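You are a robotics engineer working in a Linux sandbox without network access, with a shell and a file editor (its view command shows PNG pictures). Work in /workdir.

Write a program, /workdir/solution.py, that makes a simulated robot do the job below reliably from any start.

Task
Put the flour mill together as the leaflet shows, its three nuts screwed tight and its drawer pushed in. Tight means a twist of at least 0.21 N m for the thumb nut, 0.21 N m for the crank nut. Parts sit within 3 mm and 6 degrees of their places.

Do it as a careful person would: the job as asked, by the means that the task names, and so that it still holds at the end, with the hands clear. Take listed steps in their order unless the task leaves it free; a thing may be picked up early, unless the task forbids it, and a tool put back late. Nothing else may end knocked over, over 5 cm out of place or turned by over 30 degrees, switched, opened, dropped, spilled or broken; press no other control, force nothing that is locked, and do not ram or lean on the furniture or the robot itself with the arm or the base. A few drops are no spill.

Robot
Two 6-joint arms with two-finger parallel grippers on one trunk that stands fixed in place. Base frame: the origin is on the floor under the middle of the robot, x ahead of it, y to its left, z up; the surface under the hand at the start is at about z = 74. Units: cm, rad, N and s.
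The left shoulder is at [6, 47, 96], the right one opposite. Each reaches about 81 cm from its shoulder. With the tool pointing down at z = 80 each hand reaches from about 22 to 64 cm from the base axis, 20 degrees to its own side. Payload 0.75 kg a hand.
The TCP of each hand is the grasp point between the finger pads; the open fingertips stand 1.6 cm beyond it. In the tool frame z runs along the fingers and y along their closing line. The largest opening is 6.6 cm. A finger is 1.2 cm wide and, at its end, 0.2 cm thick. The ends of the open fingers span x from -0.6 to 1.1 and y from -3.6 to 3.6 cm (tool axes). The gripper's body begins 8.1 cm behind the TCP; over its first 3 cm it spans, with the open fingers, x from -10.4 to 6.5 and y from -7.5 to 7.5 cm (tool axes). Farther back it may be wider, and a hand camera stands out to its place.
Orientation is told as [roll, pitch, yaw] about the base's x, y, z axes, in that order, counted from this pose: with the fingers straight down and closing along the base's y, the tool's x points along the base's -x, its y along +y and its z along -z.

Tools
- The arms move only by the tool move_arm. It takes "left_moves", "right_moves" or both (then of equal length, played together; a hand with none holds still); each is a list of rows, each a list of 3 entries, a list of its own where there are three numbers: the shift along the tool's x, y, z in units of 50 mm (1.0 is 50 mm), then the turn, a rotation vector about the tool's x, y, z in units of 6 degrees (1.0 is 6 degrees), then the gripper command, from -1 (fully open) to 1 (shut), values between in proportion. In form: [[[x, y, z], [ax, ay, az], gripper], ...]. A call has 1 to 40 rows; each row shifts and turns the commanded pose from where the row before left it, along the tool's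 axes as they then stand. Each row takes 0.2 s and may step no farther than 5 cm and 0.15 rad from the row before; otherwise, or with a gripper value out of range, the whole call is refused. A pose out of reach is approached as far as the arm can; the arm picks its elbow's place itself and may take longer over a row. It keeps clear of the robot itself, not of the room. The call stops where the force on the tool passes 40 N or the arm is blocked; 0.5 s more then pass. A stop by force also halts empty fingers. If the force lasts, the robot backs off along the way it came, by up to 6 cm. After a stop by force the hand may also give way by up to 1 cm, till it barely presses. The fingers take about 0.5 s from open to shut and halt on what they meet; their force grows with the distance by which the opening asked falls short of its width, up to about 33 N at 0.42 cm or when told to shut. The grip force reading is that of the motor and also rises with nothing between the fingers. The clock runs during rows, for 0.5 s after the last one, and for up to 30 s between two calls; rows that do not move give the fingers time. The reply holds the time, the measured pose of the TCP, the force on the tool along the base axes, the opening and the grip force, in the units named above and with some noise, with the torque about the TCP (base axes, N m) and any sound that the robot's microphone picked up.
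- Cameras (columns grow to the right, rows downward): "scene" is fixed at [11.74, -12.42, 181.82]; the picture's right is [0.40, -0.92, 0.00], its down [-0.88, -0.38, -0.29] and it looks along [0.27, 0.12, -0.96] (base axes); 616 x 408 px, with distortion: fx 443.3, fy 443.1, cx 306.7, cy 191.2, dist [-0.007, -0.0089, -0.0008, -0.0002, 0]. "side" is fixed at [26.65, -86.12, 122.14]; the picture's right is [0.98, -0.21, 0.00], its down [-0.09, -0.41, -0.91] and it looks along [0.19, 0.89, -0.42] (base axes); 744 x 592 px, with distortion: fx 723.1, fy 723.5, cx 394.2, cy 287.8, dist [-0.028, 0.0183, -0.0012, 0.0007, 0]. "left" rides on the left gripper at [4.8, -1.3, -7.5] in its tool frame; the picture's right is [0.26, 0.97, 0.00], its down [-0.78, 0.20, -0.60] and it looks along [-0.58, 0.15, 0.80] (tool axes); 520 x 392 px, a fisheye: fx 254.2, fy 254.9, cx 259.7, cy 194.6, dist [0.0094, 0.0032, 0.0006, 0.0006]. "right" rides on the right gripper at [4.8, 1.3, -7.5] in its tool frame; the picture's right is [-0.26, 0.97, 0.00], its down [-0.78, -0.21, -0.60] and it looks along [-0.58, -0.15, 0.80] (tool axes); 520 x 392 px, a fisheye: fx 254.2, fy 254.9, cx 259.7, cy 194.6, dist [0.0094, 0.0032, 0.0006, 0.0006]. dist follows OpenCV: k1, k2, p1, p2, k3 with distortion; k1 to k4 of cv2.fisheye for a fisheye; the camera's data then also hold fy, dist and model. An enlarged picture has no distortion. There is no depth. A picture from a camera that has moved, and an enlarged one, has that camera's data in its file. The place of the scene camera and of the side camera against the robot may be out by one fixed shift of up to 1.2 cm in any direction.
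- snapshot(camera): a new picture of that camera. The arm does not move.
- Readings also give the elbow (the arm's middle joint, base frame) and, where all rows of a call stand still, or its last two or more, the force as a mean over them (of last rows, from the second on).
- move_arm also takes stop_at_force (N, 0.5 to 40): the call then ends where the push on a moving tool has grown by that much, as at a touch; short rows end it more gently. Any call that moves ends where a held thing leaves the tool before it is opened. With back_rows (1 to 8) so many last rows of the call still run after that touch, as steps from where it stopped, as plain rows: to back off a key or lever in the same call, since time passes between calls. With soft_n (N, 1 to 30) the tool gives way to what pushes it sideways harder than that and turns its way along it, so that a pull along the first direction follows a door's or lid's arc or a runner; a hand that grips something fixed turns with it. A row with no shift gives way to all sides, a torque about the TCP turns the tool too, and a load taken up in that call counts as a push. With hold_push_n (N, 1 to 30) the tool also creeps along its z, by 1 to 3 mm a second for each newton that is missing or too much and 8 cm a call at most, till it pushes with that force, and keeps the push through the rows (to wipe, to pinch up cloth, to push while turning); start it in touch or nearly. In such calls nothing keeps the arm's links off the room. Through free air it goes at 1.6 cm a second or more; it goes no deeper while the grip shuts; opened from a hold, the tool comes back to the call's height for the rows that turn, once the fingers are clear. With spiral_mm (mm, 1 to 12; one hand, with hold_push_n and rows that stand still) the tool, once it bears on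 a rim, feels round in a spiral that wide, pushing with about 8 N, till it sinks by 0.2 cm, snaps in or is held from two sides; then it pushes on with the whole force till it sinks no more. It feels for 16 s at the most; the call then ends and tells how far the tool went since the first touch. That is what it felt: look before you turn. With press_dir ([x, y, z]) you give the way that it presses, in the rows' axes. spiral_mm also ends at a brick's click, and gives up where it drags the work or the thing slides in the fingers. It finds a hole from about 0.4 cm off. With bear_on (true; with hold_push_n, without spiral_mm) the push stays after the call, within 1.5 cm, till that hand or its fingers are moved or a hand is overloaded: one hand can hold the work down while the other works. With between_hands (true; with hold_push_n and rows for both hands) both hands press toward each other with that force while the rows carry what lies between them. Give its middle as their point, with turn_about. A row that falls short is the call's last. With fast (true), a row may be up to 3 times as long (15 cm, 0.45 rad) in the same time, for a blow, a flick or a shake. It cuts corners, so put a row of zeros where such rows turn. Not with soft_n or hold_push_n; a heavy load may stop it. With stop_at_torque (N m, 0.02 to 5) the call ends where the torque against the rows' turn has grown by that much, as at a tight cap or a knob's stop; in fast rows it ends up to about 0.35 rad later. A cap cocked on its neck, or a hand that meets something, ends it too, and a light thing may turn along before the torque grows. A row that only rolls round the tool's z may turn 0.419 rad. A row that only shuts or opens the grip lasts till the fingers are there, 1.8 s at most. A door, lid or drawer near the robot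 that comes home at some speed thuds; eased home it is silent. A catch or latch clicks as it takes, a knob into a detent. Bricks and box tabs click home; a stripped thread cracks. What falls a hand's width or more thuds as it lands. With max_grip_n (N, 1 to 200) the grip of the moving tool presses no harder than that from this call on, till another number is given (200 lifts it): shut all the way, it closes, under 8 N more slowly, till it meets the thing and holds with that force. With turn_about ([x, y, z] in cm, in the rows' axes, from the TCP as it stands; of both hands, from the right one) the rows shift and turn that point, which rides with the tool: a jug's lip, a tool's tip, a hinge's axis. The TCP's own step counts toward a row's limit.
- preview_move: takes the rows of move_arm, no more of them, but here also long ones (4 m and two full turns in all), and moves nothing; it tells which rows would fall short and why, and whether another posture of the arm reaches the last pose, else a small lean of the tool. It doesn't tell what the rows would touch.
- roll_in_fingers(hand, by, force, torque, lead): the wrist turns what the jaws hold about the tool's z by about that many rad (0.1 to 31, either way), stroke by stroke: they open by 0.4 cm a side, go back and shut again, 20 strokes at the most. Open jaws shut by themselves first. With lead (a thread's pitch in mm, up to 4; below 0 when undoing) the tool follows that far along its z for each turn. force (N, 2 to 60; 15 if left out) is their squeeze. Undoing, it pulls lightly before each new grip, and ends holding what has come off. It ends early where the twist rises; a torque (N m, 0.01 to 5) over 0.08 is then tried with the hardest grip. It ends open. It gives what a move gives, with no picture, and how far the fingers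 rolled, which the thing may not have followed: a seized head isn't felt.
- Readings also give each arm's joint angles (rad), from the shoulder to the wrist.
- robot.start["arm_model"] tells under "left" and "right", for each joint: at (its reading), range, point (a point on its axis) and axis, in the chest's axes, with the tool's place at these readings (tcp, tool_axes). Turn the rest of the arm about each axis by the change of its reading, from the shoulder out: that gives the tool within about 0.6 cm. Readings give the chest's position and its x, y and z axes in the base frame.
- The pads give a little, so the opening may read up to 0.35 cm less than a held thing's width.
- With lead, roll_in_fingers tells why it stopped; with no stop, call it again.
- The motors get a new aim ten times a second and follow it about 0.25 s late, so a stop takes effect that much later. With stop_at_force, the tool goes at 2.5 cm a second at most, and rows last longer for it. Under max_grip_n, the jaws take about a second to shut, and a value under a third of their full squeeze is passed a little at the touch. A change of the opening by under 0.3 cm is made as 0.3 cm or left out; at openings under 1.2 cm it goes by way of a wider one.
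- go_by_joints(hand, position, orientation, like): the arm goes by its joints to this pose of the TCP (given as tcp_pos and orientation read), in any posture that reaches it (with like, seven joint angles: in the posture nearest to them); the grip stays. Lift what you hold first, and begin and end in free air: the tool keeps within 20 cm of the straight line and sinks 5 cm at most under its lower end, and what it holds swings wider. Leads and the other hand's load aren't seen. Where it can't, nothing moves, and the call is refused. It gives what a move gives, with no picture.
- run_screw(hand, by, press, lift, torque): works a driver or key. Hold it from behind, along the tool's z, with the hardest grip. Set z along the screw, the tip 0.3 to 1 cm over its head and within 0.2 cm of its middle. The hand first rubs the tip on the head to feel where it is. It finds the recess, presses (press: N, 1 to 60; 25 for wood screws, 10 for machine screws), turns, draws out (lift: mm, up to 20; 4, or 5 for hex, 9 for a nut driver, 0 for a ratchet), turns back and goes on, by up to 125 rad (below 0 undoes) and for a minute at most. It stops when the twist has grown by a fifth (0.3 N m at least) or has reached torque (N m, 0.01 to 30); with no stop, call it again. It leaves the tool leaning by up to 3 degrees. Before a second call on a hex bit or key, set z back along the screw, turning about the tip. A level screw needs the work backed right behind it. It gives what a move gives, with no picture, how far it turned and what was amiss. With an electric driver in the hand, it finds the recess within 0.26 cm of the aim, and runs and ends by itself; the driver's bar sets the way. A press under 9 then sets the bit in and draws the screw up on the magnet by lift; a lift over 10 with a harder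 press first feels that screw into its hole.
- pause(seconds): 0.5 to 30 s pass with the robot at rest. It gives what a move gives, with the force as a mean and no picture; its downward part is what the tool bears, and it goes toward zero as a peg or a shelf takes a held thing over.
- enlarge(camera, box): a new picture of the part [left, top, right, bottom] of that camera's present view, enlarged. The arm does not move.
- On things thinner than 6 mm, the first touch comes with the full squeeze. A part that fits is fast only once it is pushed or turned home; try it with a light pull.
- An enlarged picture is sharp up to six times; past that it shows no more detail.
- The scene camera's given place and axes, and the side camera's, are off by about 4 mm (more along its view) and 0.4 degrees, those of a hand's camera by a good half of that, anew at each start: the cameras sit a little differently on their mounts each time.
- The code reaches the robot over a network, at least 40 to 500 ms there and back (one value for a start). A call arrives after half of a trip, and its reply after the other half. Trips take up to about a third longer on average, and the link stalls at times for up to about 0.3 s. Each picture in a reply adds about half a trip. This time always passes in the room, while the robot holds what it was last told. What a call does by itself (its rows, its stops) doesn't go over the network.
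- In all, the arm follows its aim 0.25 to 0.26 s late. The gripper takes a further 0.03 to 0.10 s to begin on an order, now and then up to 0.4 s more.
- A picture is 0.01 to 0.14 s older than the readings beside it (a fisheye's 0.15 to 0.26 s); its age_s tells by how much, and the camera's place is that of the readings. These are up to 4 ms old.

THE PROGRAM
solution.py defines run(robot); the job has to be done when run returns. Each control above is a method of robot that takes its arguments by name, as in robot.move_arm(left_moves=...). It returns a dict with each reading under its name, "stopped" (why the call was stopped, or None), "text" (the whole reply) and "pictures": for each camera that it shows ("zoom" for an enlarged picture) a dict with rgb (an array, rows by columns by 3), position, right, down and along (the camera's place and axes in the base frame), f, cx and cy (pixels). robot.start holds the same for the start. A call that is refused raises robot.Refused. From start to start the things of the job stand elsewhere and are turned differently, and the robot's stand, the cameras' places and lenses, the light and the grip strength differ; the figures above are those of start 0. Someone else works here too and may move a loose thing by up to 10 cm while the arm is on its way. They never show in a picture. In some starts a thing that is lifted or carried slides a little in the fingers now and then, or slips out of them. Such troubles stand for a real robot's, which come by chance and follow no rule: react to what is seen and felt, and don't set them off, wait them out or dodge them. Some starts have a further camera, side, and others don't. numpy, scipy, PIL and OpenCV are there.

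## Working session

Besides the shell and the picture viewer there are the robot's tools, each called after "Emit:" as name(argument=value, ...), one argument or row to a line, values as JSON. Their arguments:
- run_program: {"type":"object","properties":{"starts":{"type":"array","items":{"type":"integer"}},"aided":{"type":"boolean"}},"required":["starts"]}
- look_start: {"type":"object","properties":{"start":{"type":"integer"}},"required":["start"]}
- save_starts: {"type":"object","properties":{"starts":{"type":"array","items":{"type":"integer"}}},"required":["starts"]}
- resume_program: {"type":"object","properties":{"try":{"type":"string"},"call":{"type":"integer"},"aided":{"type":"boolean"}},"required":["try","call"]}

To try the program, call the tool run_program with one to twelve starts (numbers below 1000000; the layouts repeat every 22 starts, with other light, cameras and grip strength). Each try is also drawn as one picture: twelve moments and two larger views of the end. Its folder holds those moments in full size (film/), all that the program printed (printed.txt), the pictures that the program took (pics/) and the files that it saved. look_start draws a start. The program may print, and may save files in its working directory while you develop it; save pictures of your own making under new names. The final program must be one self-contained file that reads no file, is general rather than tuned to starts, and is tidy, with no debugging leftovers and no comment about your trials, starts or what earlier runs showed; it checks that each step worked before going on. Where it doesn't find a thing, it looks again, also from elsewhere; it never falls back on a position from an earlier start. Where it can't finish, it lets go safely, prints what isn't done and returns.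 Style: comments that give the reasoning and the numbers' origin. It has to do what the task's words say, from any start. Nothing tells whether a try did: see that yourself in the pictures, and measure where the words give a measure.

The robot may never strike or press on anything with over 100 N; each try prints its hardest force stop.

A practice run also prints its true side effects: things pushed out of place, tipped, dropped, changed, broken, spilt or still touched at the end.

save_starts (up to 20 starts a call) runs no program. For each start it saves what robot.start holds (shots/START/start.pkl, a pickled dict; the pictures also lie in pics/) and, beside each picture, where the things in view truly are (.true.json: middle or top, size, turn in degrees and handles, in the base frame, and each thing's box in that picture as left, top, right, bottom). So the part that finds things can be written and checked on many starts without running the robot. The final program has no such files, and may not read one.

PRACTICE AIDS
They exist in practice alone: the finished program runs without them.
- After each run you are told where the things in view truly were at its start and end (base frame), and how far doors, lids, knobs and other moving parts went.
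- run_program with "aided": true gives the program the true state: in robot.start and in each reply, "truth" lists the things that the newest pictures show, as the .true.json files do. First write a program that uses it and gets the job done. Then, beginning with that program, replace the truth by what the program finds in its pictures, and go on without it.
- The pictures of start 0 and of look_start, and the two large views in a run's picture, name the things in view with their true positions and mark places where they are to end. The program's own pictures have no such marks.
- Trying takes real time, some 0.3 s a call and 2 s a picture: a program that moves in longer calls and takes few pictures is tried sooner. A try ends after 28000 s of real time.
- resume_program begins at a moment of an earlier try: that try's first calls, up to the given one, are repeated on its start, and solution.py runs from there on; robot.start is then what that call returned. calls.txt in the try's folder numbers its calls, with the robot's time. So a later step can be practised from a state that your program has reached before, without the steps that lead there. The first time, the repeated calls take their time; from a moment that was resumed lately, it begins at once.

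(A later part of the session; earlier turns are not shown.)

```bash
cd /workdir; cat src/45_belief.py src/50_arm.py
```

```text
# ---------------------------------------------------------------------------
# Belief: one Kalman filter over the poses of parts and cameras and over the
# arms' hidden errors. Whatever a picture shows thus also improves the rest.
# ---------------------------------------------------------------------------

class Belief:
    def __init__(self):
        self.cov = np.zeros((0, 0))
        self.owners = []

    def add(self, owner, spread):
        index = np.arange(len(self.cov), len(self.cov) + len(spread))
        self.cov = np.pad(self.cov, (0, len(spread)))
        self.cov[index, index] = np.square(spread)
        self.owners.append((owner, index))
        return index

    def forget(self, index, spread):
        self.cov[index] = self.cov[:, index] = 0
        self.cov[index, index] = np.square(spread)

    def update(self, slopes, surprise, noise):
        shared = self.cov @ slopes.T
        gain = np.linalg.solve(slopes @ shared + noise, shared.T).T
        self.cov = self.cov - gain @ shared.T
        self.cov = (self.cov + self.cov.T) / 2
        change = gain @ surprise
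        for owner, index in self.owners:
            owner.nudge(change[index])


class Frame:
    """An uncertain pose that rides on its parent, or stands in the room."""

    def __init__(self, belief, parent, local, spread):
        self.belief, self.parent, self.local = belief, parent, local
        self.index = belief.add(self, spread)

    @property
    def pose(self):
        return self.parent.pose @ self.local if self.parent else self.local

    def slopes(self):
        """The twist of this frame for each of the belief's errors."""
        if self.parent:
            J = adjoint(inverse(self.local)) @ self.parent.slopes()
        else:
            J = np.zeros((6, len(self.belief.cov)))
        J[:, self.index] += np.eye(6)
        return J

    def seen_from(self, other):
        """This frame's pose in the other's axes, and its slopes."""
        T = inverse(other.pose) @ self.pose
        return T, self.slopes() - adjoint(inverse(T)) @ other.slopes()

    def nudge(self, change):
        self.local = self.local @ twist(change)

    def wander(self, spread):
        """The covariance of a move whose spread is given in the room's axes; or already as a covariance."""
        if np.ndim(spread) == 2:
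            return spread
        A = np.kron(np.eye(2), self.pose[:3, :3].T)
        return A @ np.diag(np.square(spread)) @ A.T

    def loosen(self, spread):
        """Allow for an unseen move."""
        self.belief.cov[np.ix_(self.index, self.index)] += self.wander(spread)

    def relabel(self, turn):
        """Take axes that are turned about z: a symmetric part looks the same in them."""
        self.local = spun(self.local, turn)
        self._carry(adjoint(flat(0, 0, 0, -turn)) @ np.eye(len(self.belief.cov))[self.index])

    def reset(self, parent, local, spread):
        self.parent, self.local = parent, local
        self.belief.forget(self.index, spread)

    def hang_on(self, parent):
        """From now on ride on this parent, or stand in the room."""
        self.local, J = self.seen_from(parent) if parent else (self.pose, self.slopes())
        self.parent = parent
        self._carry(J)

    def _carry(self, slopes):
        A = np.eye(len(self.belief.cov))
        A[self.index] = slopes
        self.belief.cov = A @ self.belief.cov @ A.T
# ---------------------------------------------------------------------------
# An arm. Its angles here are: waist (azimuth), upper arm (from the vertical),
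# elbow's bend, forearm's roll, wrist's bend and the tool's roll.
# ---------------------------------------------------------------------------

# Links, the upper arm's crook and the joints' ranges are those of robot.start["arm_model"].
LINKS, CROOK = np.array([30.585, 30.0, 19.973]), 0.197
# Elbow and wrist keep a little bent: stretched out they could not take up the sag.
LEAST = np.array([-2.9, -1.5, 0.25, -2.9, 0.25, -2.95])
MOST = np.array([2.9, 1.38, 2.8, 2.9, 2.13, 2.95])
# A joint stops short of its aim by its sag and its friction (rad, and rad per N m of weight).
SAG = np.array([0, 2.03, 1.65, 8.0, 2.0, 0]) / 1000
STICK = np.array([2.5, 4.6, 3.5, 2.3, 3.0, 2.3]) / 1000
STICK_BY_LOAD = np.array([0, 1.0, 0.55, 0, 0, 0]) / 1000
STIFFNESS = np.array([43, 265, 227, 10.4, 37, 10.4])       # N m per rad, from how the tool yields
# The hidden error: joint offsets, flex under weight, link lengths, shoulder, tool, and a rest
# that changes with the posture.
HIDDEN = np.concatenate([np.array([1.2, 0.8, 0.8, 2.5, 2.5, 3.0]) * DEG, [0.0005, 0.002, 0.005], [0.15, 0.15],
                         sigmas(0.4, 0.3), sigmas(0.04, 0.12), sigmas(0.07, 0.15)])


LATTICE = np.array(list(itertools.product(range(-3, 4), repeat=3)), float)


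def turn_y(a):
    c, s = math.cos(a), math.sin(a)
    return np.array([[c, 0, s], [0, 1, 0], [-s, 0, c]])


def turn_z(a):
    c, s = math.cos(a), math.sin(a)
    return np.array([[c, -s, 0], [s, c, 0], [0, 0, 1]])


def chain(q, links=LINKS):
    """Seen from the shoulder: the tool's pose, and a point on each joint and its axis."""
    waist = turn_z(q[0])
    forearm = waist @ turn_y(q[1] + q[2])
    rolled = forearm @ turn_z(q[3])
    R = rolled @ turn_y(q[4]) @ turn_z(q[5])
    elbow = links[0] * (waist @ turn_y(q[1]))[:, 2]
    wrist = elbow + links[1] * forearm[:, 2]
    return (pose(wrist + links[2] * R[:, 2], R), np.array([0 * UP, 0 * UP, elbow, wrist, wrist, wrist]),
            np.array([UP, waist[:, 1], waist[:, 1], forearm[:, 2], rolled[:, 1], R[:, 2]]))


def unchain(T, links=LINKS):
    """The angles for a pose seen from the shoulder, and how far it lies out of reach."""
    x, y, z = T[:3, 3] - links[2] * T[:3, 2]
    span = math.sqrt(x * x + y * y + z * z)
    bend = math.acos(min(1.0, max(-1.0, (span ** 2 - links[0] ** 2 - links[1] ** 2) / (2 * links[0] * links[1]))))
    upper = math.atan2(math.hypot(x, y), z) - math.atan2(links[1] * math.sin(bend), links[0] + links[1] * math.cos(bend))
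    waist = math.atan2(y, x)
    R = (turn_z(waist) @ turn_y(upper + bend)).T @ T[:3, :3]
    q = [waist, upper, bend, math.atan2(R[1, 2], R[0, 2]), math.atan2(math.hypot(R[0, 2], R[1, 2]), R[2, 2]),
         math.atan2(R[2, 1], -R[2, 0])]
    return np.array(q), max(0.0, span - links[0] - links[1])


def joint_slopes(q, point=(0, 0, 0)):
    """How each joint moves a point of the tool and turns the tool, in the room's axes."""
    T, points, axes = chain(q)
    return np.concatenate([np.cross(axes, apply(T, point) - points).T, axes.T])


def weight_torques(q):
    """N m on each joint from upper arm, forearm and hand, taken as three point masses (kg)."""
    T, points, axes = chain(q)
    torques = np.zeros(6)
    for mass, place, n in ((0.93, 0.74 * points[2], 2), (1.14, 0.47 * points[2] + 0.53 * points[3], 4),
                           (0.96, apply(T, (-2, 0, -10)), 6)):
        lever = place - points[:n]
        torques[:n] += 0.0981 * mass * (lever[:, 0] * axes[:n, 1] - lever[:, 1] * axes[:n, 0])
    return torques


def play(q):
    """The least and the most by which the commands can lead the joints without moving them."""
    torques = weight_torques(q)
    friction = STICK + STICK_BY_LOAD * np.abs(torques)
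    return -SAG * torques - friction, -SAG * torques + friction


def link_mesh(q):
    """Upper arm and forearm as square beams, seen from the shoulder."""
    _, points, axes = chain(q)
    mesh = Mesh()
    for a, b in ((points[1], points[2]), (points[2], points[3])):
        across = np.array([axes[1], np.cross(unit(b - a), axes[1])])
        mesh.hull([end + 4 * np.array(corner) @ across for end in (a, b + 4 * unit(b - a))
                   for corner in itertools.product((-1, 1), repeat=2)])
    return mesh


class Arm:
    """Knows where its tool truly is, and drives it there in spite of sag and friction."""

    def __init__(self, robot, belief, side):
        self.robot, self.belief, self.side = robot, belief, side
        self.sign = 1 if side == "left" else -1
        self.shoulder = np.array([6.0, 47.0 * self.sign, 96.0])
        self.hidden = np.zeros(len(HIDDEN))
        self.index = belief.add(self, HIDDEN)
        self.q = None
        self.take(robot.start)
        self.aim = self.q.copy()          # the angles that the motors aim at, as far as they can be told
        self.opening = WIDEST
        self.held = None
        self.moving = False
        self.palm = palm_mesh(-1.3 * self.sign)
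        self.palm_cloud = self.palm.cloud(0.8)

    # --- what is known

    def take(self, reply):
        self.reply = reply
        self.gap = reply[self.side + "_finger_gap"]
        self.read(pose(reply[self.side + "_tcp_pos"], from_rpy(reply[self.side + "_orientation"])))

    def read(self, told):
        q = unchain(shifted(told, -self.shoulder))[0]
        if self.q is not None:  # the farther the arm goes, the less of the unexplained error stays
            keep = math.exp(-norm(q - self.q) ** 1.5 / 0.5)
            rest, cov = self.index[-6:], self.belief.cov
            self.hidden[-6:] *= keep
            cov[rest] *= keep
            cov[:, rest] *= keep
            cov[rest, rest] += (1 - keep ** 2) * HIDDEN[-6:] ** 2
        self.q, self._pose = q, None

    def nudge(self, change):
        self.hidden += change
        self._pose = None

    def loosen(self, spread):
        self.belief.cov[self.index[-6:], self.index[-6:]] += np.square(spread)

    def _errors(self, q):
        h = self.hidden
        bent = h[:6].copy()
        bent[[1, 2, 4]] += h[6:9] * (weight_torques(q)[[1, 2, 4]] - (9, 5, 0))
        return bent, LINKS + (h[9], h[10], 0), pose(self.shoulder) @ twist(h[11:17]), twist(h[17:23] + h[23:])

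    def pose_at(self, q):
        bent, links, shoulder, tool = self._errors(q)
        return shoulder @ chain(q + bent, links)[0] @ tool

    @property
    def pose(self):
        if self._pose is None:
            self._pose = self.pose_at(self.q)
        return self._pose

    def slopes(self):
        T, points, _ = chain(self.q + self.hidden[:6])
        back = T[:3, :3].T
        joints = np.kron(np.eye(2), back) @ joint_slopes(self.q + self.hidden[:6])
        links = np.pad(back @ unit([points[2], points[3] - points[2]]).T, ((0, 3), (0, 0)))
        J = np.zeros((6, len(self.belief.cov)))
        J[:, self.index] = np.hstack([joints, joints[:, [1, 2, 4]] * (weight_torques(self.q)[[1, 2, 4]] - (9, 5, 0)),
                                      links, adjoint(inverse(T)), np.eye(6), np.eye(6)])
        return J

    def angles_for(self, T, slack=0.0):
        """The readings at which the tool truly has this pose, or None if they are out of range."""
        q = unchain(shifted(T, -self.shoulder))[0]
        bent, links, shoulder, tool = self._errors(q)
        q, beyond = unchain(inverse(shoulder) @ T @ inverse(tool), links)
        q = q - self._errors(q - bent)[0]
        return None if beyond or (q < LEAST - slack).any() or (q > MOST + slack).any() else q

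    def need(self, T):
        q = self.angles_for(T, np.array([0.09, 0.09, 0.17, 0.09, 0.14, 0.09]))
        if q is None:
            raise Trouble(f"a pose is out of the {self.side} arm's reach")
        return q

    # --- moving

    def row(self, shift=(0, 0, 0), turn=(0, 0, 0)):
        return [[float(v) / 5 for v in shift], [float(v) / (6 * DEG) for v in turn],
                float(np.clip(1 - 2 * self.opening / WIDEST, -1, 1))]

    def rows_to(self, aims):
        rows, here = [], chain(self.aim)[0]
        for aim in aims:
            goal = chain(aim)[0]
            whole = untwist(inverse(here) @ goal)
            for left in range(int(max(norm(whole[:3]) / 4.8, norm(whole[3:]) / 0.145)) + 1, 0, -1):
                step = between(here, goal, 1 / left)
                rows.append(self.row(*untwist(inverse(here) @ step).reshape(2, 3)))
                here = step
        self.aim = np.array(aims[-1])
        return rows

    def aims_for(self, path):
        """The commands that bring the joints along these angles; a joint that is to stay keeps its own."""
        aims, aim, before = [], self.aim, self.q
        for q in path:
            least, most = play(q)
            aim, before = np.where(q > before, q + most, np.where(q < before, q + least, aim)), q
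            aims.append(aim)
        return aims

    def send(self, rows, **options):
        self.moving = True
        for first in range(0, len(rows), 40):
            self.take(self.robot.move_arm(**{self.side + "_moves": rows[first:first + 40]}, **options))
            why = self.reply["stopped"]
            if why:
                self.rest()
                raise Trouble(f"the {self.side} arm was stopped: {why}")

    def settle(self):
        """A picture is up to 0.26 s older than its readings, so the arm has to have stood for that long."""
        if self.moving:
            self.moving = False
            self.take(self.robot.pause(seconds=0.5))
            self.loosen(sigmas(0.02, 0.05))

    def learn(self, before, expected, share):
        """In free air, joints that end elsewhere than expected tell where their motors truly aim."""
        self.aim = self.aim + share * (expected != before) * (self.q - expected)
        self.aim = np.clip(self.aim, *(self.q + edge for edge in play(self.q)))

    def follow(self, path, free=True, push=None, point=(0, 0, 0)):
        """Go along a list of angles, and push with this force (N, in the room's axes) at a point of the tool."""
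        before, aims = self.q, self.aims_for(path)
        if push is not None:
            aims = [aim + push @ joint_slopes(q, point)[:3] / 100 / STIFFNESS for aim, q in zip(aims, path)]
        self.send(self.rows_to(aims))
        if free:
            self.learn(before, path[-1], 0.9)

    def relax(self):
        """Take the push off, so that the hand does not spring forward as it opens."""
        self.send(self.rows_to([np.clip(self.aim, *(self.q + edge for edge in play(self.q)))]))

    def rest(self):
        """Command the pose at which the arm stands, after a call that left its command unknown."""
        self.aim = self.q + np.mean(play(self.q), 0)
        T = shifted(chain(self.aim)[0], self.shoulder)
        a = self.aim * (-self.sign, 1, 1, -self.sign, 1, -self.sign)
        self.take(self.robot.go_by_joints(hand=self.side, position=T[:3, 3].tolist(), orientation=to_rpy(T),
                                          like=[a[0], a[1] - CROOK, 0.0, a[2] + CROOK, a[3], a[4], a[5]]))

    def line(self, goal, step=1.0, start=None):
        """The angles along the straight way to a pose, `step` cm to a row."""
        start = self.pose if start is None else start
        whole = untwist(inverse(start) @ goal)
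        n = int(max(norm(whole[:3]) / step, norm(whole[3:]) / (0.05 * step))) + 1
        return [self.need(between(start, goal, k / n)) for k in range(1, n + 1)]

    def miss(self, goal, point):
        """How far a point of the tool, and the tool's axes, are from the goal; in the room's axes."""
        return np.concatenate([apply(goal, point) - apply(self.pose, point),
                               rot_vector(goal[:3, :3] @ self.pose[:3, :3].T)])

    def shift_rows(self, steps):
        """Rows that shift the command by these steps in the room, and do not turn it."""
        T = chain(self.aim)[0]
        self.aim = unchain(shifted(T, np.sum(steps, 0)))[0]
        return [self.row(step @ T[:3, :3]) for step in np.asarray(steps, float)]

    def inch(self, way, point, free=True):
        """Move a point of the tool a short way, to about 0.3 mm.

        The robot takes turns of the tool in steps of 0.01 rad, which throws the joints off by a
        millimetre or two. So this only shifts the command, by what the joints' friction calls for.
        Returns how far the point has stayed behind.
        """
        before, start = self.q, apply(self.pose, point)
        least, most = play(before)
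        J = joint_slopes(before, point)[:3]
        by_shift = np.linalg.inv(joint_slopes(self.aim))[:, :3]
        best = np.array(way, float)
        for reach in (0.25, 0.12, 0.06, 0.03, 0.012):
            trials = best + reach * LATTICE
            aims = self.aim + trials @ by_shift.T
            ends = np.clip(before, aims - most, aims - least)
            cost = (np.square(((ends - before) @ J.T - way) * (1, 1, 0.35)).sum(1)
                    + 0.002 * np.square(trials - way).sum(1))
            best, expected = trials[cost.argmin()], ends[cost.argmin()]
        n = int(norm(best) / 0.4) + 1
        self.send(self.shift_rows([best / n] * n))
        if free:
            self.learn(before, expected, 0.6)
        return start + J @ (expected - before) - apply(self.pose, point)

    def grip(self, opening, **options):
        self.opening = min(opening, WIDEST)
        self.send([self.row()] * 2, **options)
```

```bash
cd /workdir; cat src/60_world.py src/70_paths.py
```

```text
# ---------------------------------------------------------------------------
# Seeing: fitting the shapes to pictures, and keeping track of everything
# ---------------------------------------------------------------------------

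def search(picture, points, directions, T, root):
    """The twist, within the prior whose root is given, at which the edges match the picture best.

    All shifts in the picture are tried at once, for a few steps along the two ways in which the
    prior changes the outline most.
    """
    pixels, normals = in_picture(picture, T, points, directions)
    flow = np.stack([pixel_slopes(picture, T, points, np.tile(axis, (len(points), 1))) @ root
                     for axis in np.eye(2)], 1)
    shift = flow.mean(0)
    spread = shift @ shift.T + np.eye(2)
    _, size, modes = np.linalg.svd(np.einsum("nk,nkj->nj", normals, flow - shift), full_matrices=False)
    size /= math.sqrt(len(points))
    reach = min(3.5 * math.sqrt(np.linalg.eigvalsh(spread)[1]), 0.6 * picture.width)
    if reach < 5 and size[0] < 1.5:
        return np.zeros(6), 1
    shrink = int(np.clip(max(reach / 30, size[0] / 4, size[1] / 2) + 1, 1, max(1, pixels.std(0).min() / 6)))
    counts = [min(int(2.5 * s / (2.0 * shrink) + 0.5), most) for s, most in zip(size, (7, 2))]
    few = slice(None, None, len(points) // 200 + 1)
    best = -np.inf, None
    for a, b in itertools.product(*[np.linspace(-2.5, 2.5, 2 * n + 1) if n else (0,) for n in counts]):
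        trial, turned = in_picture(picture, T @ twist(root @ (a * modes[0] + b * modes[1])), points, directions)
        trial += pixels.mean(0) - trial.mean(0)
        scores, steps = slide_scores(picture, trial[few], turned[few], reach, shrink)
        grid = np.stack(np.meshgrid(steps, steps), -1)
        scores = scores - 0.003 * (a * a + b * b + (grid @ np.linalg.inv(spread) * grid).sum(-1))
        if scores.max() > best[0]:
            best = scores.max(), trial + grid.reshape(-1, 2)[scores.argmax()]
    x = np.zeros(6)
    A = flow.reshape(-1, 6) / (shrink * math.sqrt(len(points) / 20))
    for _ in range(3):
        rest = best[1] - picture.project(apply(T @ twist(root @ x), points))
        x += np.linalg.solve(A.T @ A + np.eye(6), A.T @ rest.ravel() / (shrink * math.sqrt(len(points) / 20)) - x)
    return root @ x, shrink


Match = collections.namedtuple("Match", "twist slopes surprise support oddness count")


def fit(picture, mesh, T, prior, screens):
    """Fit a mesh, expected at T in the camera's axes. None if too little of it is in view."""
    root = np.linalg.cholesky(prior + np.diag(sigmas(0.003, 0.01) ** 2))
    scale = picture.f / norm(apply(T, mesh.middle))          # pixels to the cm
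    spacing = float(np.clip(0.1 * scale, 2.0, 5.0))
    points, directions = outline(picture, mesh, T, screens, spacing)
    if len(points) < 20:
        return None
    x, shrink = search(picture, points, directions, T, root)
    fine = max(0.8, 0.012 * scale)                           # the shapes are good to about 0.12 mm
    stiffness = np.linalg.inv(root @ root.T)
    for sigma in np.geomspace(max(2.0 * shrink, 2.2 * fine), fine, 4):
        start = T @ twist(x)
        points, directions = outline(picture, mesh, start, screens, spacing)
        if len(points) < 20:
            return None
        pixels, normals = in_picture(picture, start, points, directions)
        offsets, clearness = picture.edges_across(pixels, normals, max(4.0, 3 * sigma))
        J, change = pixel_slopes(picture, start, points, normals), np.zeros(6)
        for _ in range(4):
            found, sure = snap(offsets, clearness, J @ change, sigma)
            # Neighbours err alike: all points together count as 30 independent ones at most.
            weights = sure * min(0.3, 30 / (sure.sum() + 1e-9)) / min(sigma, 2 * fine) ** 2
            H, g = J.T @ (J * weights[:, None]), J.T @ (weights * found)
            change = np.linalg.solve(H + stiffness, g - stiffness @ x)
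        before, x = x, untwist(twist(x) @ twist(change))
    values, vectors = np.linalg.eigh(root.T @ H @ root)
    values = np.sqrt(np.maximum(values, 1e-9))
    A = (vectors * values).T @ np.linalg.inv(root)
    surprise = A @ (x - change) + (vectors / values).T @ root.T @ g
    return Match(x, A, surprise, float(sure.mean()), math.sqrt(x @ stiffness @ x), len(points))


def merit(match):
    """The share of the edges that were found, less a toll for a pose that is far from the expected one."""
    return match.support - 0.03 * max(0.0, match.oddness - 3.5)


class Thing(Frame):
    def __init__(self, belief, kind, mesh):
        super().__init__(belief, None, np.eye(4), np.ones(6))
        self.kind, self.mesh, self.cloud = kind, mesh, mesh.cloud(0.45)
        self.known = False
        self.support = 0.0        # the share of its edges that the last picture showed
        self.tightness = 0.0      # of a nut


class Camera(Frame):
    def __init__(self, belief, name, data, arm=None):
        self.name, self.lens, self.arm = name, Picture(data), arm
        if arm:
            self.told = inverse(shifted(chain(arm.q)[0], arm.shoulder)) @ self.lens.told
            super().__init__(belief, arm, self.told, sigmas((0.16, 0.16, 0.3), 0.25))
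        else:
            super().__init__(belief, None, self.lens.told, sigmas((0.6, 0.6, 0.9), 0.45))


ON_TABLE = sigmas((0.02, 0.02, 0.01), (0.05, 0.05, 0.1))


class World:
    def __init__(self, robot):
        self.robot, self.belief = robot, Belief()
        self.arms = [Arm(robot, self.belief, side) for side in ("left", "right")]
        self.cameras = {name: Camera(self.belief, name, data, next((a for a in self.arms if a.side == name), None))
                        for name, data in robot.start["pictures"].items()}
        self.things, self.base = [], None
        self.table = None                 # the hull of all that has been seen to stand on it
        self.fence = np.zeros((0, 3))     # beyond it stand other people's things

    def add(self, kind, mesh):
        self.things.append(Thing(self.belief, kind, mesh))
        return self.things[-1]

    def absorb(self, part):
        """A part that sits for good becomes a piece of the mill."""
        self.base.mesh = self.base.mesh.joined(part.mesh, part.local)
        self.base.cloud = np.concatenate([self.base.cloud, apply(part.local, part.cloud)])
        self.things.remove(part)

    def all(self, kind):
        return [thing for thing in self.things if thing.kind == kind]

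    def missing(self):
        return [thing for thing in self.things if not thing.known]

    def on_table(self, points):
        return (points @ self.table.equations[:, :2].T + self.table.equations[:, 2]).max() < 2.0

    def other(self, arm):
        return self.arms[arm is self.arms[0]]

    def shoot(self, name, points=None, border=0.0):
        """A new picture; given points in the room, an enlargement of where they are (None if out of view)."""
        camera = self.cameras[name]
        lens = camera.lens
        for arm in self.arms:
            arm.settle()
        if points is None:
            data = self.robot.snapshot(camera=name)["pictures"][name]
        else:
            seen = apply(inverse(camera.pose), points)
            pixels = lens.project(seen)
            inside = (seen[:, 2] > 0) & lens.holds(pixels, 0)
            if inside.sum() < 5:
                return None
            pad = border * lens.f / np.linalg.norm(seen[inside], axis=1).min() + 2
            low, high = pixels[inside].min(0) - pad, pixels[inside].max(0) + pad
            half = np.maximum((high - low) / 2, lens.height / 12)   # sharp up to six times
            box = np.clip([(low + high) / 2 - half, (low + high) / 2 + half], 0, (lens.width, lens.height))
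            if lens.model == "fisheye" and half.max() > 150:  # hardly larger than the whole picture
                return self.shoot(name)
            data = self.robot.enlarge(camera=name, box=[int(round(v)) for v in box.ravel()])["pictures"]["zoom"]
        picture = Picture(data)
        picture.camera = camera
        if camera.arm:
            camera.arm.read(picture.told @ inverse(camera.told))
        return picture

    def screens(self, camera, thing):
        """The triangles of all that may hide the thing, in the camera's axes."""
        view = inverse(camera.pose)
        middle = apply(view @ thing.pose, thing.mesh.middle)
        pieces = [(t.mesh, t.pose) for t in self.things if t.known and t is not thing]
        for arm in self.arms:
            pieces.append((finger_mesh(round(arm.gap, 2)), arm.pose))
            if arm is not camera.arm:
                pieces += [(arm.palm, arm.pose), (link_mesh(arm.q), pose(arm.shoulder))]
        triangles = [apply(view, SHELF.triangles)] if camera.pose[0, 3] < SHELF_X + 2 else [np.zeros((0, 3, 3))]
        for mesh, T in pieces:
            centre = apply(view @ T, mesh.middle)
            share = np.clip(centre @ middle / (middle @ middle), 0, 1)
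            if norm(centre - share * middle) < mesh.radius + thing.mesh.radius + 2:
                triangles.append(apply(view @ T, mesh.triangles))
        return np.concatenate(triangles)

    def match(self, picture, thing, wider=None):
        T, J = thing.seen_from(picture.camera)
        prior = J @ self.belief.cov @ J.T
        if wider is not None:
            prior = prior + thing.wander(wider)
        return fit(picture, thing.mesh, T, prior, self.screens(picture.camera, thing))

    def see(self, picture, thing, moves=()):
        """Take in what the picture shows of the thing. False if it is not there, None if out of view.

        `moves` are spreads, ever wider, by which it may have moved unseen. One of them is taken
        where it explains the picture clearly better.
        """
        best, moved = self.match(picture, thing) if picture else None, None
        if best is None:
            return None
        for spread in moves:
            if merit(best) > 0.68:    # as good as it gets
                break
            other = self.match(picture, thing, spread)
            if other and merit(other) > merit(best) + 0.05:
                best, moved = other, spread
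        if merit(best) < 0.36:     # a glimpse of an edge proves nothing
            return False if best.count > 60 else None
        if moved is not None:
            thing.loosen(moved)
        self.accept(picture, thing, best)
        return True

    def accept(self, picture, thing, match):
        self.belief.update(match.slopes @ thing.seen_from(picture.camera)[1], match.surprise, np.eye(6))
        thing.support = match.support

    def close_up(self, name, *things, border=0.8):
        return self.shoot(name, np.concatenate([apply(t.pose, t.cloud[::5]) for t in things]), border)

    def look(self, name, thing, moves=(), border=0.8):
        return self.see(self.close_up(name, thing, border=border), thing, moves)

    def set_camera(self, arm):
        """Learn how the hand's camera sits on its mount from where it sees the fingers."""
        camera = self.cameras[arm.side]
        for opening in (WIDEST, 3.0):
            arm.grip(opening)
            picture = self.shoot(arm.side, apply(arm.pose, block((-1, 1.3), (-opening / 2 - 0.7, opening / 2 + 0.7), (-1.5, 1.6))))
            T = inverse(camera.local)
            J = np.zeros((6, len(self.belief.cov)))
            J[:, camera.index] = -adjoint(camera.local)
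            match = fit(picture, finger_mesh(round(arm.gap, 2), -2.5), T, J @ self.belief.cov @ J.T, None)
            if match and match.support > 0.3:
                self.belief.update(match.slopes @ J, match.surprise, np.eye(6))
# ---------------------------------------------------------------------------
# Keeping clear
# ---------------------------------------------------------------------------

def link_spine(arm, q):
    """Points along forearm and wrist; the links lie within LINK_RADIUS of them."""
    T, points, _ = chain(q)
    return arm.shoulder + np.concatenate([np.linspace(points[2], points[3], 9), [apply(T, (0, 0, -17))]])


LINK_RADIUS = 4.2
BALL = unit([v for v in itertools.product((-1, 0, 1), repeat=3) if any(v)])


def off_shelf(points):
    """Half a centimetre is allowed for the error of its measures."""
    return float(np.hypot(np.maximum(points[:, 0] - SHELF_X, 0), np.maximum(points[:, 2] - SHELF_Z, 0)).min()) - 0.5


def body_cloud(arm, q, gap):
    T = arm.pose_at(q)
    return np.concatenate([apply(T, arm.palm_cloud), apply(T, finger_cloud(round(gap, 1))),
                           (link_spine(arm, q)[:, None] + LINK_RADIUS * BALL).reshape(-1, 3)])


class Space:
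    """What one arm must keep clear of, as things stand now."""

    def __init__(self, world, arm, without=(), also=()):
        self.arm = arm
        clouds = [apply(t.pose, t.cloud) for t in world.things if t.known and t.parent is not arm and t not in without]
        other = world.other(arm)
        if other not in without:
            clouds.append(body_cloud(other, other.q, other.gap))
        self.tree = cKDTree(np.concatenate([*clouds, *also, world.fence, [(0, 0, 0)]]))

    def room(self, points, most=4.0):
        return min(most, float(self.tree.query(points, distance_upper_bound=most)[0].min()))

    def hand_room(self, T, q, gap, load=None, most=4.0, low=0.0):
        """The least distance from the arm, and from its load (points in the tool's axes), to anything.

        Fingertips that are meant to go near what a part stands on are counted as `low` higher.
        """
        body = apply(T, self.arm.palm_cloud)
        fingers = finger_cloud(round(gap, 1))
        rest = apply(T, fingers) + np.outer(np.clip(1 + fingers[:, 2] / 1.5, 0, 1), low * UP)
        if load is not None:
            rest = np.concatenate([rest, apply(T, load)])
        hand, spine = np.concatenate([body, rest]), link_spine(self.arm, q)
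        return min(self.room(hand, most), body[:, 2].min() - TABLE, 2 * (rest[:, 2].min() - TABLE) + 0.5, off_shelf(hand),
                   min(self.room(spine, most + LINK_RADIUS), off_shelf(spine)) - LINK_RADIUS)


def joint_line(a, b):
    """Angles from a to b, in rows that move the tool by 3 cm and 0.13 rad at most."""
    J = joint_slopes((a + b) / 2) @ (b - a)
    n = int(max(norm(J[:3]) / 3.0, norm(J[3:]) / 0.13, np.abs(b - a).max() / 0.13)) + 1
    return list(np.linspace(a, b, n + 1)[1:])


def ways_out(arm, space, T, gap, load):
    """Straight ways up, or back along the fingers and up, that lose no room: (length, list of angles)."""
    first = arm.angles_for(T, 0.15)
    if first is None:
        first = arm.q
    least = space.hand_room(T, first, gap, load)
    ways = [(0.0, [first], least)]
    inward = unit((arm.shoulder - T[:3, 3]) * (1, 1, 0))
    for direction, after in ((UP, UP), (UP, unit(UP + inward)), (-T[:3, 2], UP), (-T[:3, 2], unit(UP + inward))):
        path, here = [first], T
        for k in range(1, 15):
            here = shifted(here, 2.0 * (direction if k <= 3 else after))
            q = arm.angles_for(here, 0.05)
            room = space.hand_room(here, q, gap, load) if q is not None else -1
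            if room < min(least - 0.25, 1.5) or room < 0.15:
                break
            path = path + [q]
            if k % 2 == 0 or k == 1:
                ways.append((2.0 * k, path, room))
    return ways


def route(world, arm, goal):
    """Angles that lead the arm and its load to the goal with room to spare."""
    space = Space(world, arm)
    load = apply(arm.held.local, arm.held.cloud) if arm.held else None
    arm.need(goal)
    outs, ins = (ways_out(arm, space, T, arm.gap, load) for T in (arm.pose, goal))
    pairs = sorted(itertools.product(outs, ins), key=lambda pair: pair[0][0] + pair[1][0])

    def clear(path, least):
        order = sorted(range(len(path)), key=lambda k: abs(k - len(path) / 2) % 4)
        return all(space.hand_room(arm.pose_at(path[k]), path[k], arm.gap, load, least + 0.1) >= least for k in order)

    for least, over in ((2.0, False), (2.0, True), (1.0, False), (1.0, True), (0.4, False)):
        for (_, out, room_a), (_, into, room_b) in pairs:
            if min(room_a, room_b) < least:
                continue
            middle = joint_line(out[-1], into[-1])
            if over:  # by way of a posture that is drawn in and up
                via = (out[-1] + into[-1]) / 2 + (0, -0.5, 0.15, 0, 0, 0)
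                middle = joint_line(out[-1], via) + joint_line(via, into[-1])
            if clear(middle, least):
                return out[1:] + middle + into[-2::-1]
    raise Trouble(f"no clear way for the {arm.side} arm")


def travel(world, arm, goal):
    """Go to a pose in free air; the last stretch is slowed, so that the arm ends as in a short move."""
    path = route(world, arm, goal)
    before = path[-2] if len(path) > 1 else arm.q
    arm.follow(path[:-1] + [before + share * (path[-1] - before) for share in (0.55, 0.85, 1)])


def rest_pose(arm):
    """Drawn in at the arm's own side: clear of the other arm, and of the scene camera's view of the table."""
    return pose((23, 50 * arm.sign, 108), tool_axes(0.2 * arm.sign, 0))


def park(world, *arms):
    for arm in sorted(arms, key=lambda arm: -arm.pose[2, 3]):
        if norm(arm.pose[:3, 3] - rest_pose(arm)[:3, 3]) > 4:
            travel(world, arm, rest_pose(arm))
```

```bash
cd /workdir; cat src/75_parts.py src/80_hands.py
```

```text
# ---------------------------------------------------------------------------
# The parts, and how they are held
# ---------------------------------------------------------------------------

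def pinches(spot, tilts, headings=range(0, 360, 15)):
    """Holds across a part, the fingers' lowest corner level with `spot`: {name: (tool's pose, toll)}.

    A tilted hand reaches farther, and its camera sees the part's foot; the best tilt comes first.
    The more it is tilted, the farther ahead the corner goes, or a round part would be squeezed out.
    """
    holds = {}
    for heading, tilt in itertools.product(headings, tilts):
        R = tool_axes(heading * DEG, tilt * DEG)
        corner = apply(flat(*spot, heading * DEG), (tilt / 70 - 0.49, 0, 0))
        holds[heading, tilt] = pose(corner - R @ CORNER, R), 0.15 * tilts.index(tilt)
    return holds


def wall_pinches():
    """The hopper is too wide for the hand: one finger goes inside its funnel, along the wall's slope."""
    holds = {}
    for roll, swing in itertools.product((90, -90), (0, 20, -20)):
        R = tool_axes(0, 35.5 * DEG, roll * DEG) @ rot((0, swing * DEG, 0))
        holds[roll, swing] = pose((-3.28, 0, 3.4) - R @ (PAD_X, 0, TIP), R), abs(swing) / 50
    return holds


# fold: in how many turns a part looks the same; width: between the fingers.
Kind = collections.namedtuple("Kind", "mesh fold width holds")
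ROUND = 24
KINDS = {
    "base": Kind(base_mesh, 1, 0, {}),
    "board": Kind(board_mesh, 2, 0, {}),
    "leaflet": Kind(leaflet_mesh, 1, 0, {}),
    "bushing": Kind(bushing_mesh, ROUND, 2.6, pinches((0, 0, 1.17), (35, 42, 25, 15), (0,))),
    "spindle": Kind(spindle_mesh, 4, 1.0, pinches((0, 0, 7.8), (42, 35, 50, 25))),
    "burr": Kind(burr_mesh, 4, 2.4, pinches((0, 0, 2.3), (35, 42, 48))),
    "housing": Kind(housing_mesh, 2, 5.8, pinches((0, 0, 2.6), (42, 35, 48, 25, 12))),
    "hopper": Kind(hopper_mesh, ROUND, 0.5, wall_pinches()),
    "spacer": Kind(spacer_mesh, ROUND, 1.6, pinches((0, 0, 6.1), (42, 35, 50, 25), (0,))),
    "bridge": Kind(bridge_mesh, 2, 3.0, pinches((0, 0, 0.1), (35, 25, 42, 15, 47), (0,))),
    "crank": Kind(crank_mesh, 1, 1.3, pinches((2.3, 0, 1.0), (30, 36, 22, 42, 12, 0), (0, 180))),
    "thumb nut": Kind(thumb_nut_mesh, ROUND, 2.7, pinches((0.05, 0, 0.42), (35, 42, 25, 15), (0,))),
    "crank nut": Kind(crank_nut_mesh, 8, 2.9, pinches((0.05, 0.02, 1.3), (35, 42, 25, 15), (22.5,))),
    "drawer": Kind(drawer_mesh, 1, 5.8, pinches((0, -0.6, 2.9), (35, 30, 25, 42, 12, 0), (90, 270))),
}
HOVER = 6.0      # from this far back along the fingers the hand's camera has a part in the middle of its view


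def hand_on(kind, hold):
    """The tool's pose in the axes of a part that it holds."""
    return KINDS[kind].holds[hold][0]


def open_for(kind):
    return min(KINDS[kind].width + 1.5, WIDEST)


def backed(T, by):
    return T @ pose((0, 0, -by))


def posture(arm, poses):
    """The angles for these poses and their comfort, 0 at best; None if one is out of reach."""
    if max(norm(backed(T, LINKS[2])[:3, 3] - arm.shoulder) for T in poses) > LINKS[:2].sum() + 2:
        return None
    path = []
    for T in poses:
        path.append(arm.angles_for(T))
        if path[-1] is None:
            return None
    q = np.array(path)
    elbow = q[:, 2].min()     # at 0.4 rad it has 1.2 cm of reach to spare
    return -(3 * max(0.0, 0.7 - elbow) + 10 * max(0.0, 0.4 - elbow) + 3 * max(0.0, 0.7 - q[:, 4].min())
             + 0.2 * np.abs(q[:, 3]).max() ** 2 + 0.05 * np.abs(q[:, 5]).max() ** 2), path


def ease(space, poses, gap, found=None):
    """How well the hand fares in these poses: 0 at best, None where it cannot be."""
    found = found or posture(space.arm, poses)
    if not found:
        return None
    room = 2.0
    for T, q in zip(poses, found[1]):
        room = min(room, space.hand_room(T, q, gap, most=2.0, low=1.0))
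        if room < 0.45:
            return None
    return found[0] - (2.0 - room) ** 2 / 2


def clear_of(mesh, hands, gap):
    """Those of the holds at which the hand is clear of the rest of the part."""
    own = cKDTree(mesh.cloud(0.3))
    palm = np.concatenate([palm_mesh(side).cloud(0.8) for side in (1.3, -1.3)])
    return [name for name, (hand, _) in hands.items()
            if all(own.query(apply(hand, cloud), distance_upper_bound=1)[0].min() > room
                   for cloud, room in ((finger_cloud(gap), 0.25), (palm, 0.6)))]


@functools.lru_cache(None)
def holds(kind):
    return clear_of(KINDS[kind].mesh(), KINDS[kind].holds, open_for(kind))


def turns(fold):
    return [k * 2 * math.pi / fold for k in range(fold)]


def options(space, kind, T, clear, fold=None, among=None):
    """For each hold, the best ease of it where the part has the pose T, and the part's turn for that.

    The hand has to come and go along its fingers, and to carry the part along the shift `clear`.
    """
    found = {}
    for hold in holds(kind) if among is None else among:
        (grip, toll), ways = KINDS[kind].holds[hold], []
        for turn in turns(fold or KINDS[kind].fold):
            hand = spun(T, turn) @ grip
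            poses = [shifted(hand, clear), hand, backed(hand, HOVER), backed(hand, HOVER / 2), shifted(hand, clear / 2)]
            angles = posture(space.arm, poses)
            if angles:
                ways.append((angles, poses, turn))
        for angles, poses, turn in sorted(ways, key=lambda way: -way[0][0]):
            if hold in found and found[hold][0] >= angles[0] - toll:     # the rest cannot be better
                break
            worth = ease(space, poses, open_for(kind), angles)
            if worth is not None:
                found[hold] = max(found.get(hold, (-np.inf,)), (worth - toll, turn))
    return found
# ---------------------------------------------------------------------------
# Taking a part, and putting it in its place
# ---------------------------------------------------------------------------

# By how much a part may have moved unseen, a little or much: in the fingers, or over the table.
SLID = (sigmas(0.12, 2), sigmas(0.5, 8))
PUSHED = (sigmas((0.3, 0.3, 0.01), (0.05, 0.05, 4)), sigmas((1.5, 1.5, 0.01), (0.05, 0.05, 15)))
PAD = (PAD_X, 0, TIP)
LIFT = 3.0 * UP      # frees a part from its peg or hole on the board


def slips(arm):
    """The ways in which a held part may have slid: most readily it pivots about the line between the pads."""
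    A = adjoint(inverse(arm.held.local) @ pose(PAD))
    return (SLID[0], A @ np.diag(sigmas((0.1, 0.03, 0.1), (1.5, 8, 1.5)) ** 2) @ A.T, SLID[1])


def survey(world, arm, within=34):
    """The hand camera's whole view. The things in it tell where the hand truly is."""
    picture = world.shoot(arm.side)
    near = [t for t in world.things if t.known and t.parent is None and norm(t.pose[:3, 3] - arm.pose[:3, 3]) < within]
    return picture, {t: world.see(picture, t, PUSHED[:1]) for t in sorted(near, key=lambda t: -t.mesh.radius)}


def inspect(world, arm, thing, border=0.8):
    """Have a close look at a thing that is not in the hand; if it is on the mill, at the mill first."""
    picture = world.close_up(arm.side, thing, border=border)
    if thing.parent is None:
        return world.see(picture, thing, PUSHED)
    world.see(picture, world.base, PUSHED[:1])
    return world.see(picture, thing, SLID)


def confirm(world, arm, thing, border=0.8, may_hide=False):
    seen = inspect(world, arm, thing, border)
    if seen is False or seen is None and not may_hide:
        thing.known = False
        raise Trouble(f"the {thing.kind} is not where it was")


def close_in(arm, goal, within=0.1):
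    for _ in range(4):
        way = arm.miss(goal, PAD)[:3]
        if norm(way) < within:
            break
        arm.inch(way, PAD)


def reach_for(world, arm, thing, hand, opening):
    """Bring the open fingers around a thing; `hand` is the tool's pose in its axes."""
    arm.grip(opening)
    travel(world, arm, backed(thing.pose @ hand, HOVER))
    survey(world, arm)
    confirm(world, arm, thing, 1.5, may_hide=True)
    arm.follow(arm.line(backed(thing.pose @ hand, 2.0)))
    confirm(world, arm, thing)
    arm.follow(arm.line(backed(thing.pose @ hand, 0.6), 0.5))
    close_in(arm, thing.pose @ hand)


def has_width(arm, width):
    """The pads give, so the opening may read up to 0.35 cm less than the width."""
    return -0.38 < arm.gap - width < 0.3


def shut_on(arm, thing, width):
    opening = arm.opening
    arm.grip(0)
    if not has_width(arm, width):
        arm.grip(opening)
        raise Trouble(f"the fingers missed the {thing.kind}")


def pick(world, arm, thing, hold, lift=LIFT):
    reach_for(world, arm, thing, hand_on(thing.kind, hold), open_for(thing.kind))
    shut_on(arm, thing, KINDS[thing.kind].width)
    thing.hang_on(arm)
    thing.loosen(SLID[0])
    arm.held = thing
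    arm.follow(arm.line(shifted(arm.pose, lift), 0.6), free=False)
    if not world.look(arm.side, thing, slips(arm)):
        raise Trouble(f"the {thing.kind} is not seen in the hand")


def withdraw(arm, opening):
    arm.grip(opening)
    arm.follow(arm.line(backed(arm.pose, 3.0), 0.6), free=False)


def let_go(world, arm, parent):
    """Open the fingers and draw them back; True if the part is then seen."""
    thing, arm.held = arm.held, None
    thing.hang_on(parent)
    thing.loosen(SLID[0])
    withdraw(arm, open_for(thing.kind))
    return inspect(world, arm, thing)


class Way:
    """The straight way on which a held part comes to its seat, a pose in the base's axes.

    Heights are counted from the seat along the z of `axes`, which is up for all but the drawer.
    """

    def __init__(self, world, arm, seat, axes=np.eye(4)):
        self.world, self.arm, self.held, self.seat, self.axes = world, arm, arm.held, seat, axes
        self.aside = np.zeros(3)

    @property
    def frame(self):
        return self.world.base.pose @ self.seat @ self.axes

    def part_at(self, height, aside=0.0):
        x, y, turn = self.aside + aside
        return self.frame @ flat(x, y, height, turn) @ inverse(self.axes)

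    def hand_at(self, height, aside=0.0):
        return self.part_at(height, aside) @ inverse(self.held.local)

    @property
    def offset(self):
        return untwist(inverse(self.part_at(0) @ self.axes) @ self.held.pose @ self.axes)

    @property
    def height(self):
        return self.offset[2]

    def is_open(self, *heights):
        """Whether the hand, as it holds the part now, can be at these heights."""
        space = Space(self.world, self.arm)
        poses = [self.hand_at(height) for height in heights]
        path = [self.arm.angles_for(T, 0.05) for T in poses]
        return all(q is not None and space.hand_room(T, q, self.arm.gap, low=1.0) > 0.3 for T, q in zip(poses, path))

    def along(self, path, free=False, push=0.0):
        self.arm.follow(path, free, -push * self.frame[:3, 2], self.held.local[:3, 3])

    def go(self, height, free=False, push=0.0):
        self.along(self.arm.line(self.hand_at(height), 0.6), free, push)

    def inch(self, height, free=False):
        if norm(self.offset[3:]) > 1.0 * DEG:  # shifts alone let the hand's tilt drift
            return self.go(height, free)
        self.arm.inch(self.part_at(height)[:3, 3] - self.held.pose[:3, 3], self.held.local[:3, 3], free)

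    def sink(self, low, step, most):
        """Lower the part to this height, pushing with up to `most` N; False where it is held up."""
        push = 0.0
        while self.height > low + 0.1:
            before = self.height
            goal = max(before - step, low - 0.15)
            if push or before - goal > 0.5:
                self.go(goal, push=push)
            else:
                self.inch(goal)
            note('      sink %.2f -> %.2f push %.0f' % (before, goal, push), self.offset[:3], self.offset[3:] / DEG, self.arm.reply[self.arm.side + "_ft_force"])
            if before - self.height < 0.3 * (before - goal):
                if push >= most:
                    return False
                push += 1.5
        return True

    def wiggle(self, reach, turn):
        """Rub the part about on what holds it up; True if it has sunk."""
        before, t = self.height, np.linspace(0, 2 * math.pi, 25)[1:]
        asides = np.c_[reach * np.sin(3 * t), reach * np.sin(4 * t), turn * np.sin(2 * t)]
        self.along([self.arm.need(self.hand_at(before - 0.1, aside)) for aside in asides], push=2.0)
        note('      wiggle', self.offset[:3], self.offset[3:] / DEG)
        return self.height < before - 0.2

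    def sight(self, gate):
        """Look at the held part and at the mill, near where they meet."""
        world, held = self.world, self.held
        spots = np.concatenate([apply(held.pose, held.cloud[::5]),
                                apply(self.part_at(gate), block((-1, 1), (-1, 1), (-1, 0)))])
        picture = world.shoot(self.arm.side, spots, 0.6)
        held.loosen(sigmas(0.02, 0.3))
        if not world.see(picture, held, slips(self.arm)):
            raise Trouble(f"the {held.kind} is not seen in the hand")
        world.see(picture, world.base, PUSHED[:1])
        for thing in world.all("spindle"):
            if thing.parent is world.base:
                world.see(picture, thing)

    def approach(self, gate, lead):
        """Come from anywhere to 1 cm before the first narrow place."""
        world, arm = self.world, self.arm
        travel(world, arm, self.hand_at(gate + lead))
        if survey(world, arm)[1].get(world.base) is False:
            confirm(world, arm, world.base)
        self.sight(gate)
        self.go(gate + 1.0, free=True)


# Where a part is held up again and again, the aim is moved about by a little (cm, cm, rad).
DITHER = [(0, 0, 0), (0.07, 0, 0.05), (-0.07, 0, -0.05), (0, 0.07, 0), (0, -0.07, 0.09), (0.14, 0, -0.09),
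          (-0.14, 0, 0), (0, 0.14, 0.05), (0, -0.14, -0.05)]


def edge_down(way, gate, free):
    """Look from just above a narrow place, and close in on it."""
    way.sight(gate)
    for _ in range(2):
        if way.height > gate + 0.4:
            way.inch(max(way.height - 0.35, gate + 0.2), free)
            note('      over', way.offset[:3], way.offset[3:] / DEG)


def work_down(way, low, step, most):
    """Lower the part to this height. Where it is held up: wiggle it, or lift it, look and try again."""
    for aside in DITHER:
        if way.sink(low, step, most) or way.wiggle(0.15, 0.07) and way.sink(low, step, most):
            way.aside = np.zeros(3)
            return
        stop, way.aside = way.height, np.array(aside)
        note('   blocked at', stop)
        way.go(stop + 1.2)
        way.go(stop + 0.8)
        edge_down(way, stop, False)
    raise Trouble(f"the {way.held.kind} does not go on")


def pass_gates(way, gates):
    """Bring the part through its gates, the heights at which its foot meets a narrow place."""
    for gate in gates:
        if way.height > gate - 0.3:
            note('  gate', gate)
            work_down(way, gate + 0.9, 1.5, 6.0)
            edge_down(way, gate, gate == gates[0] and way.height > gate + 0.5)
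            work_down(way, gate - 0.3, 0.3, 1.5)
```

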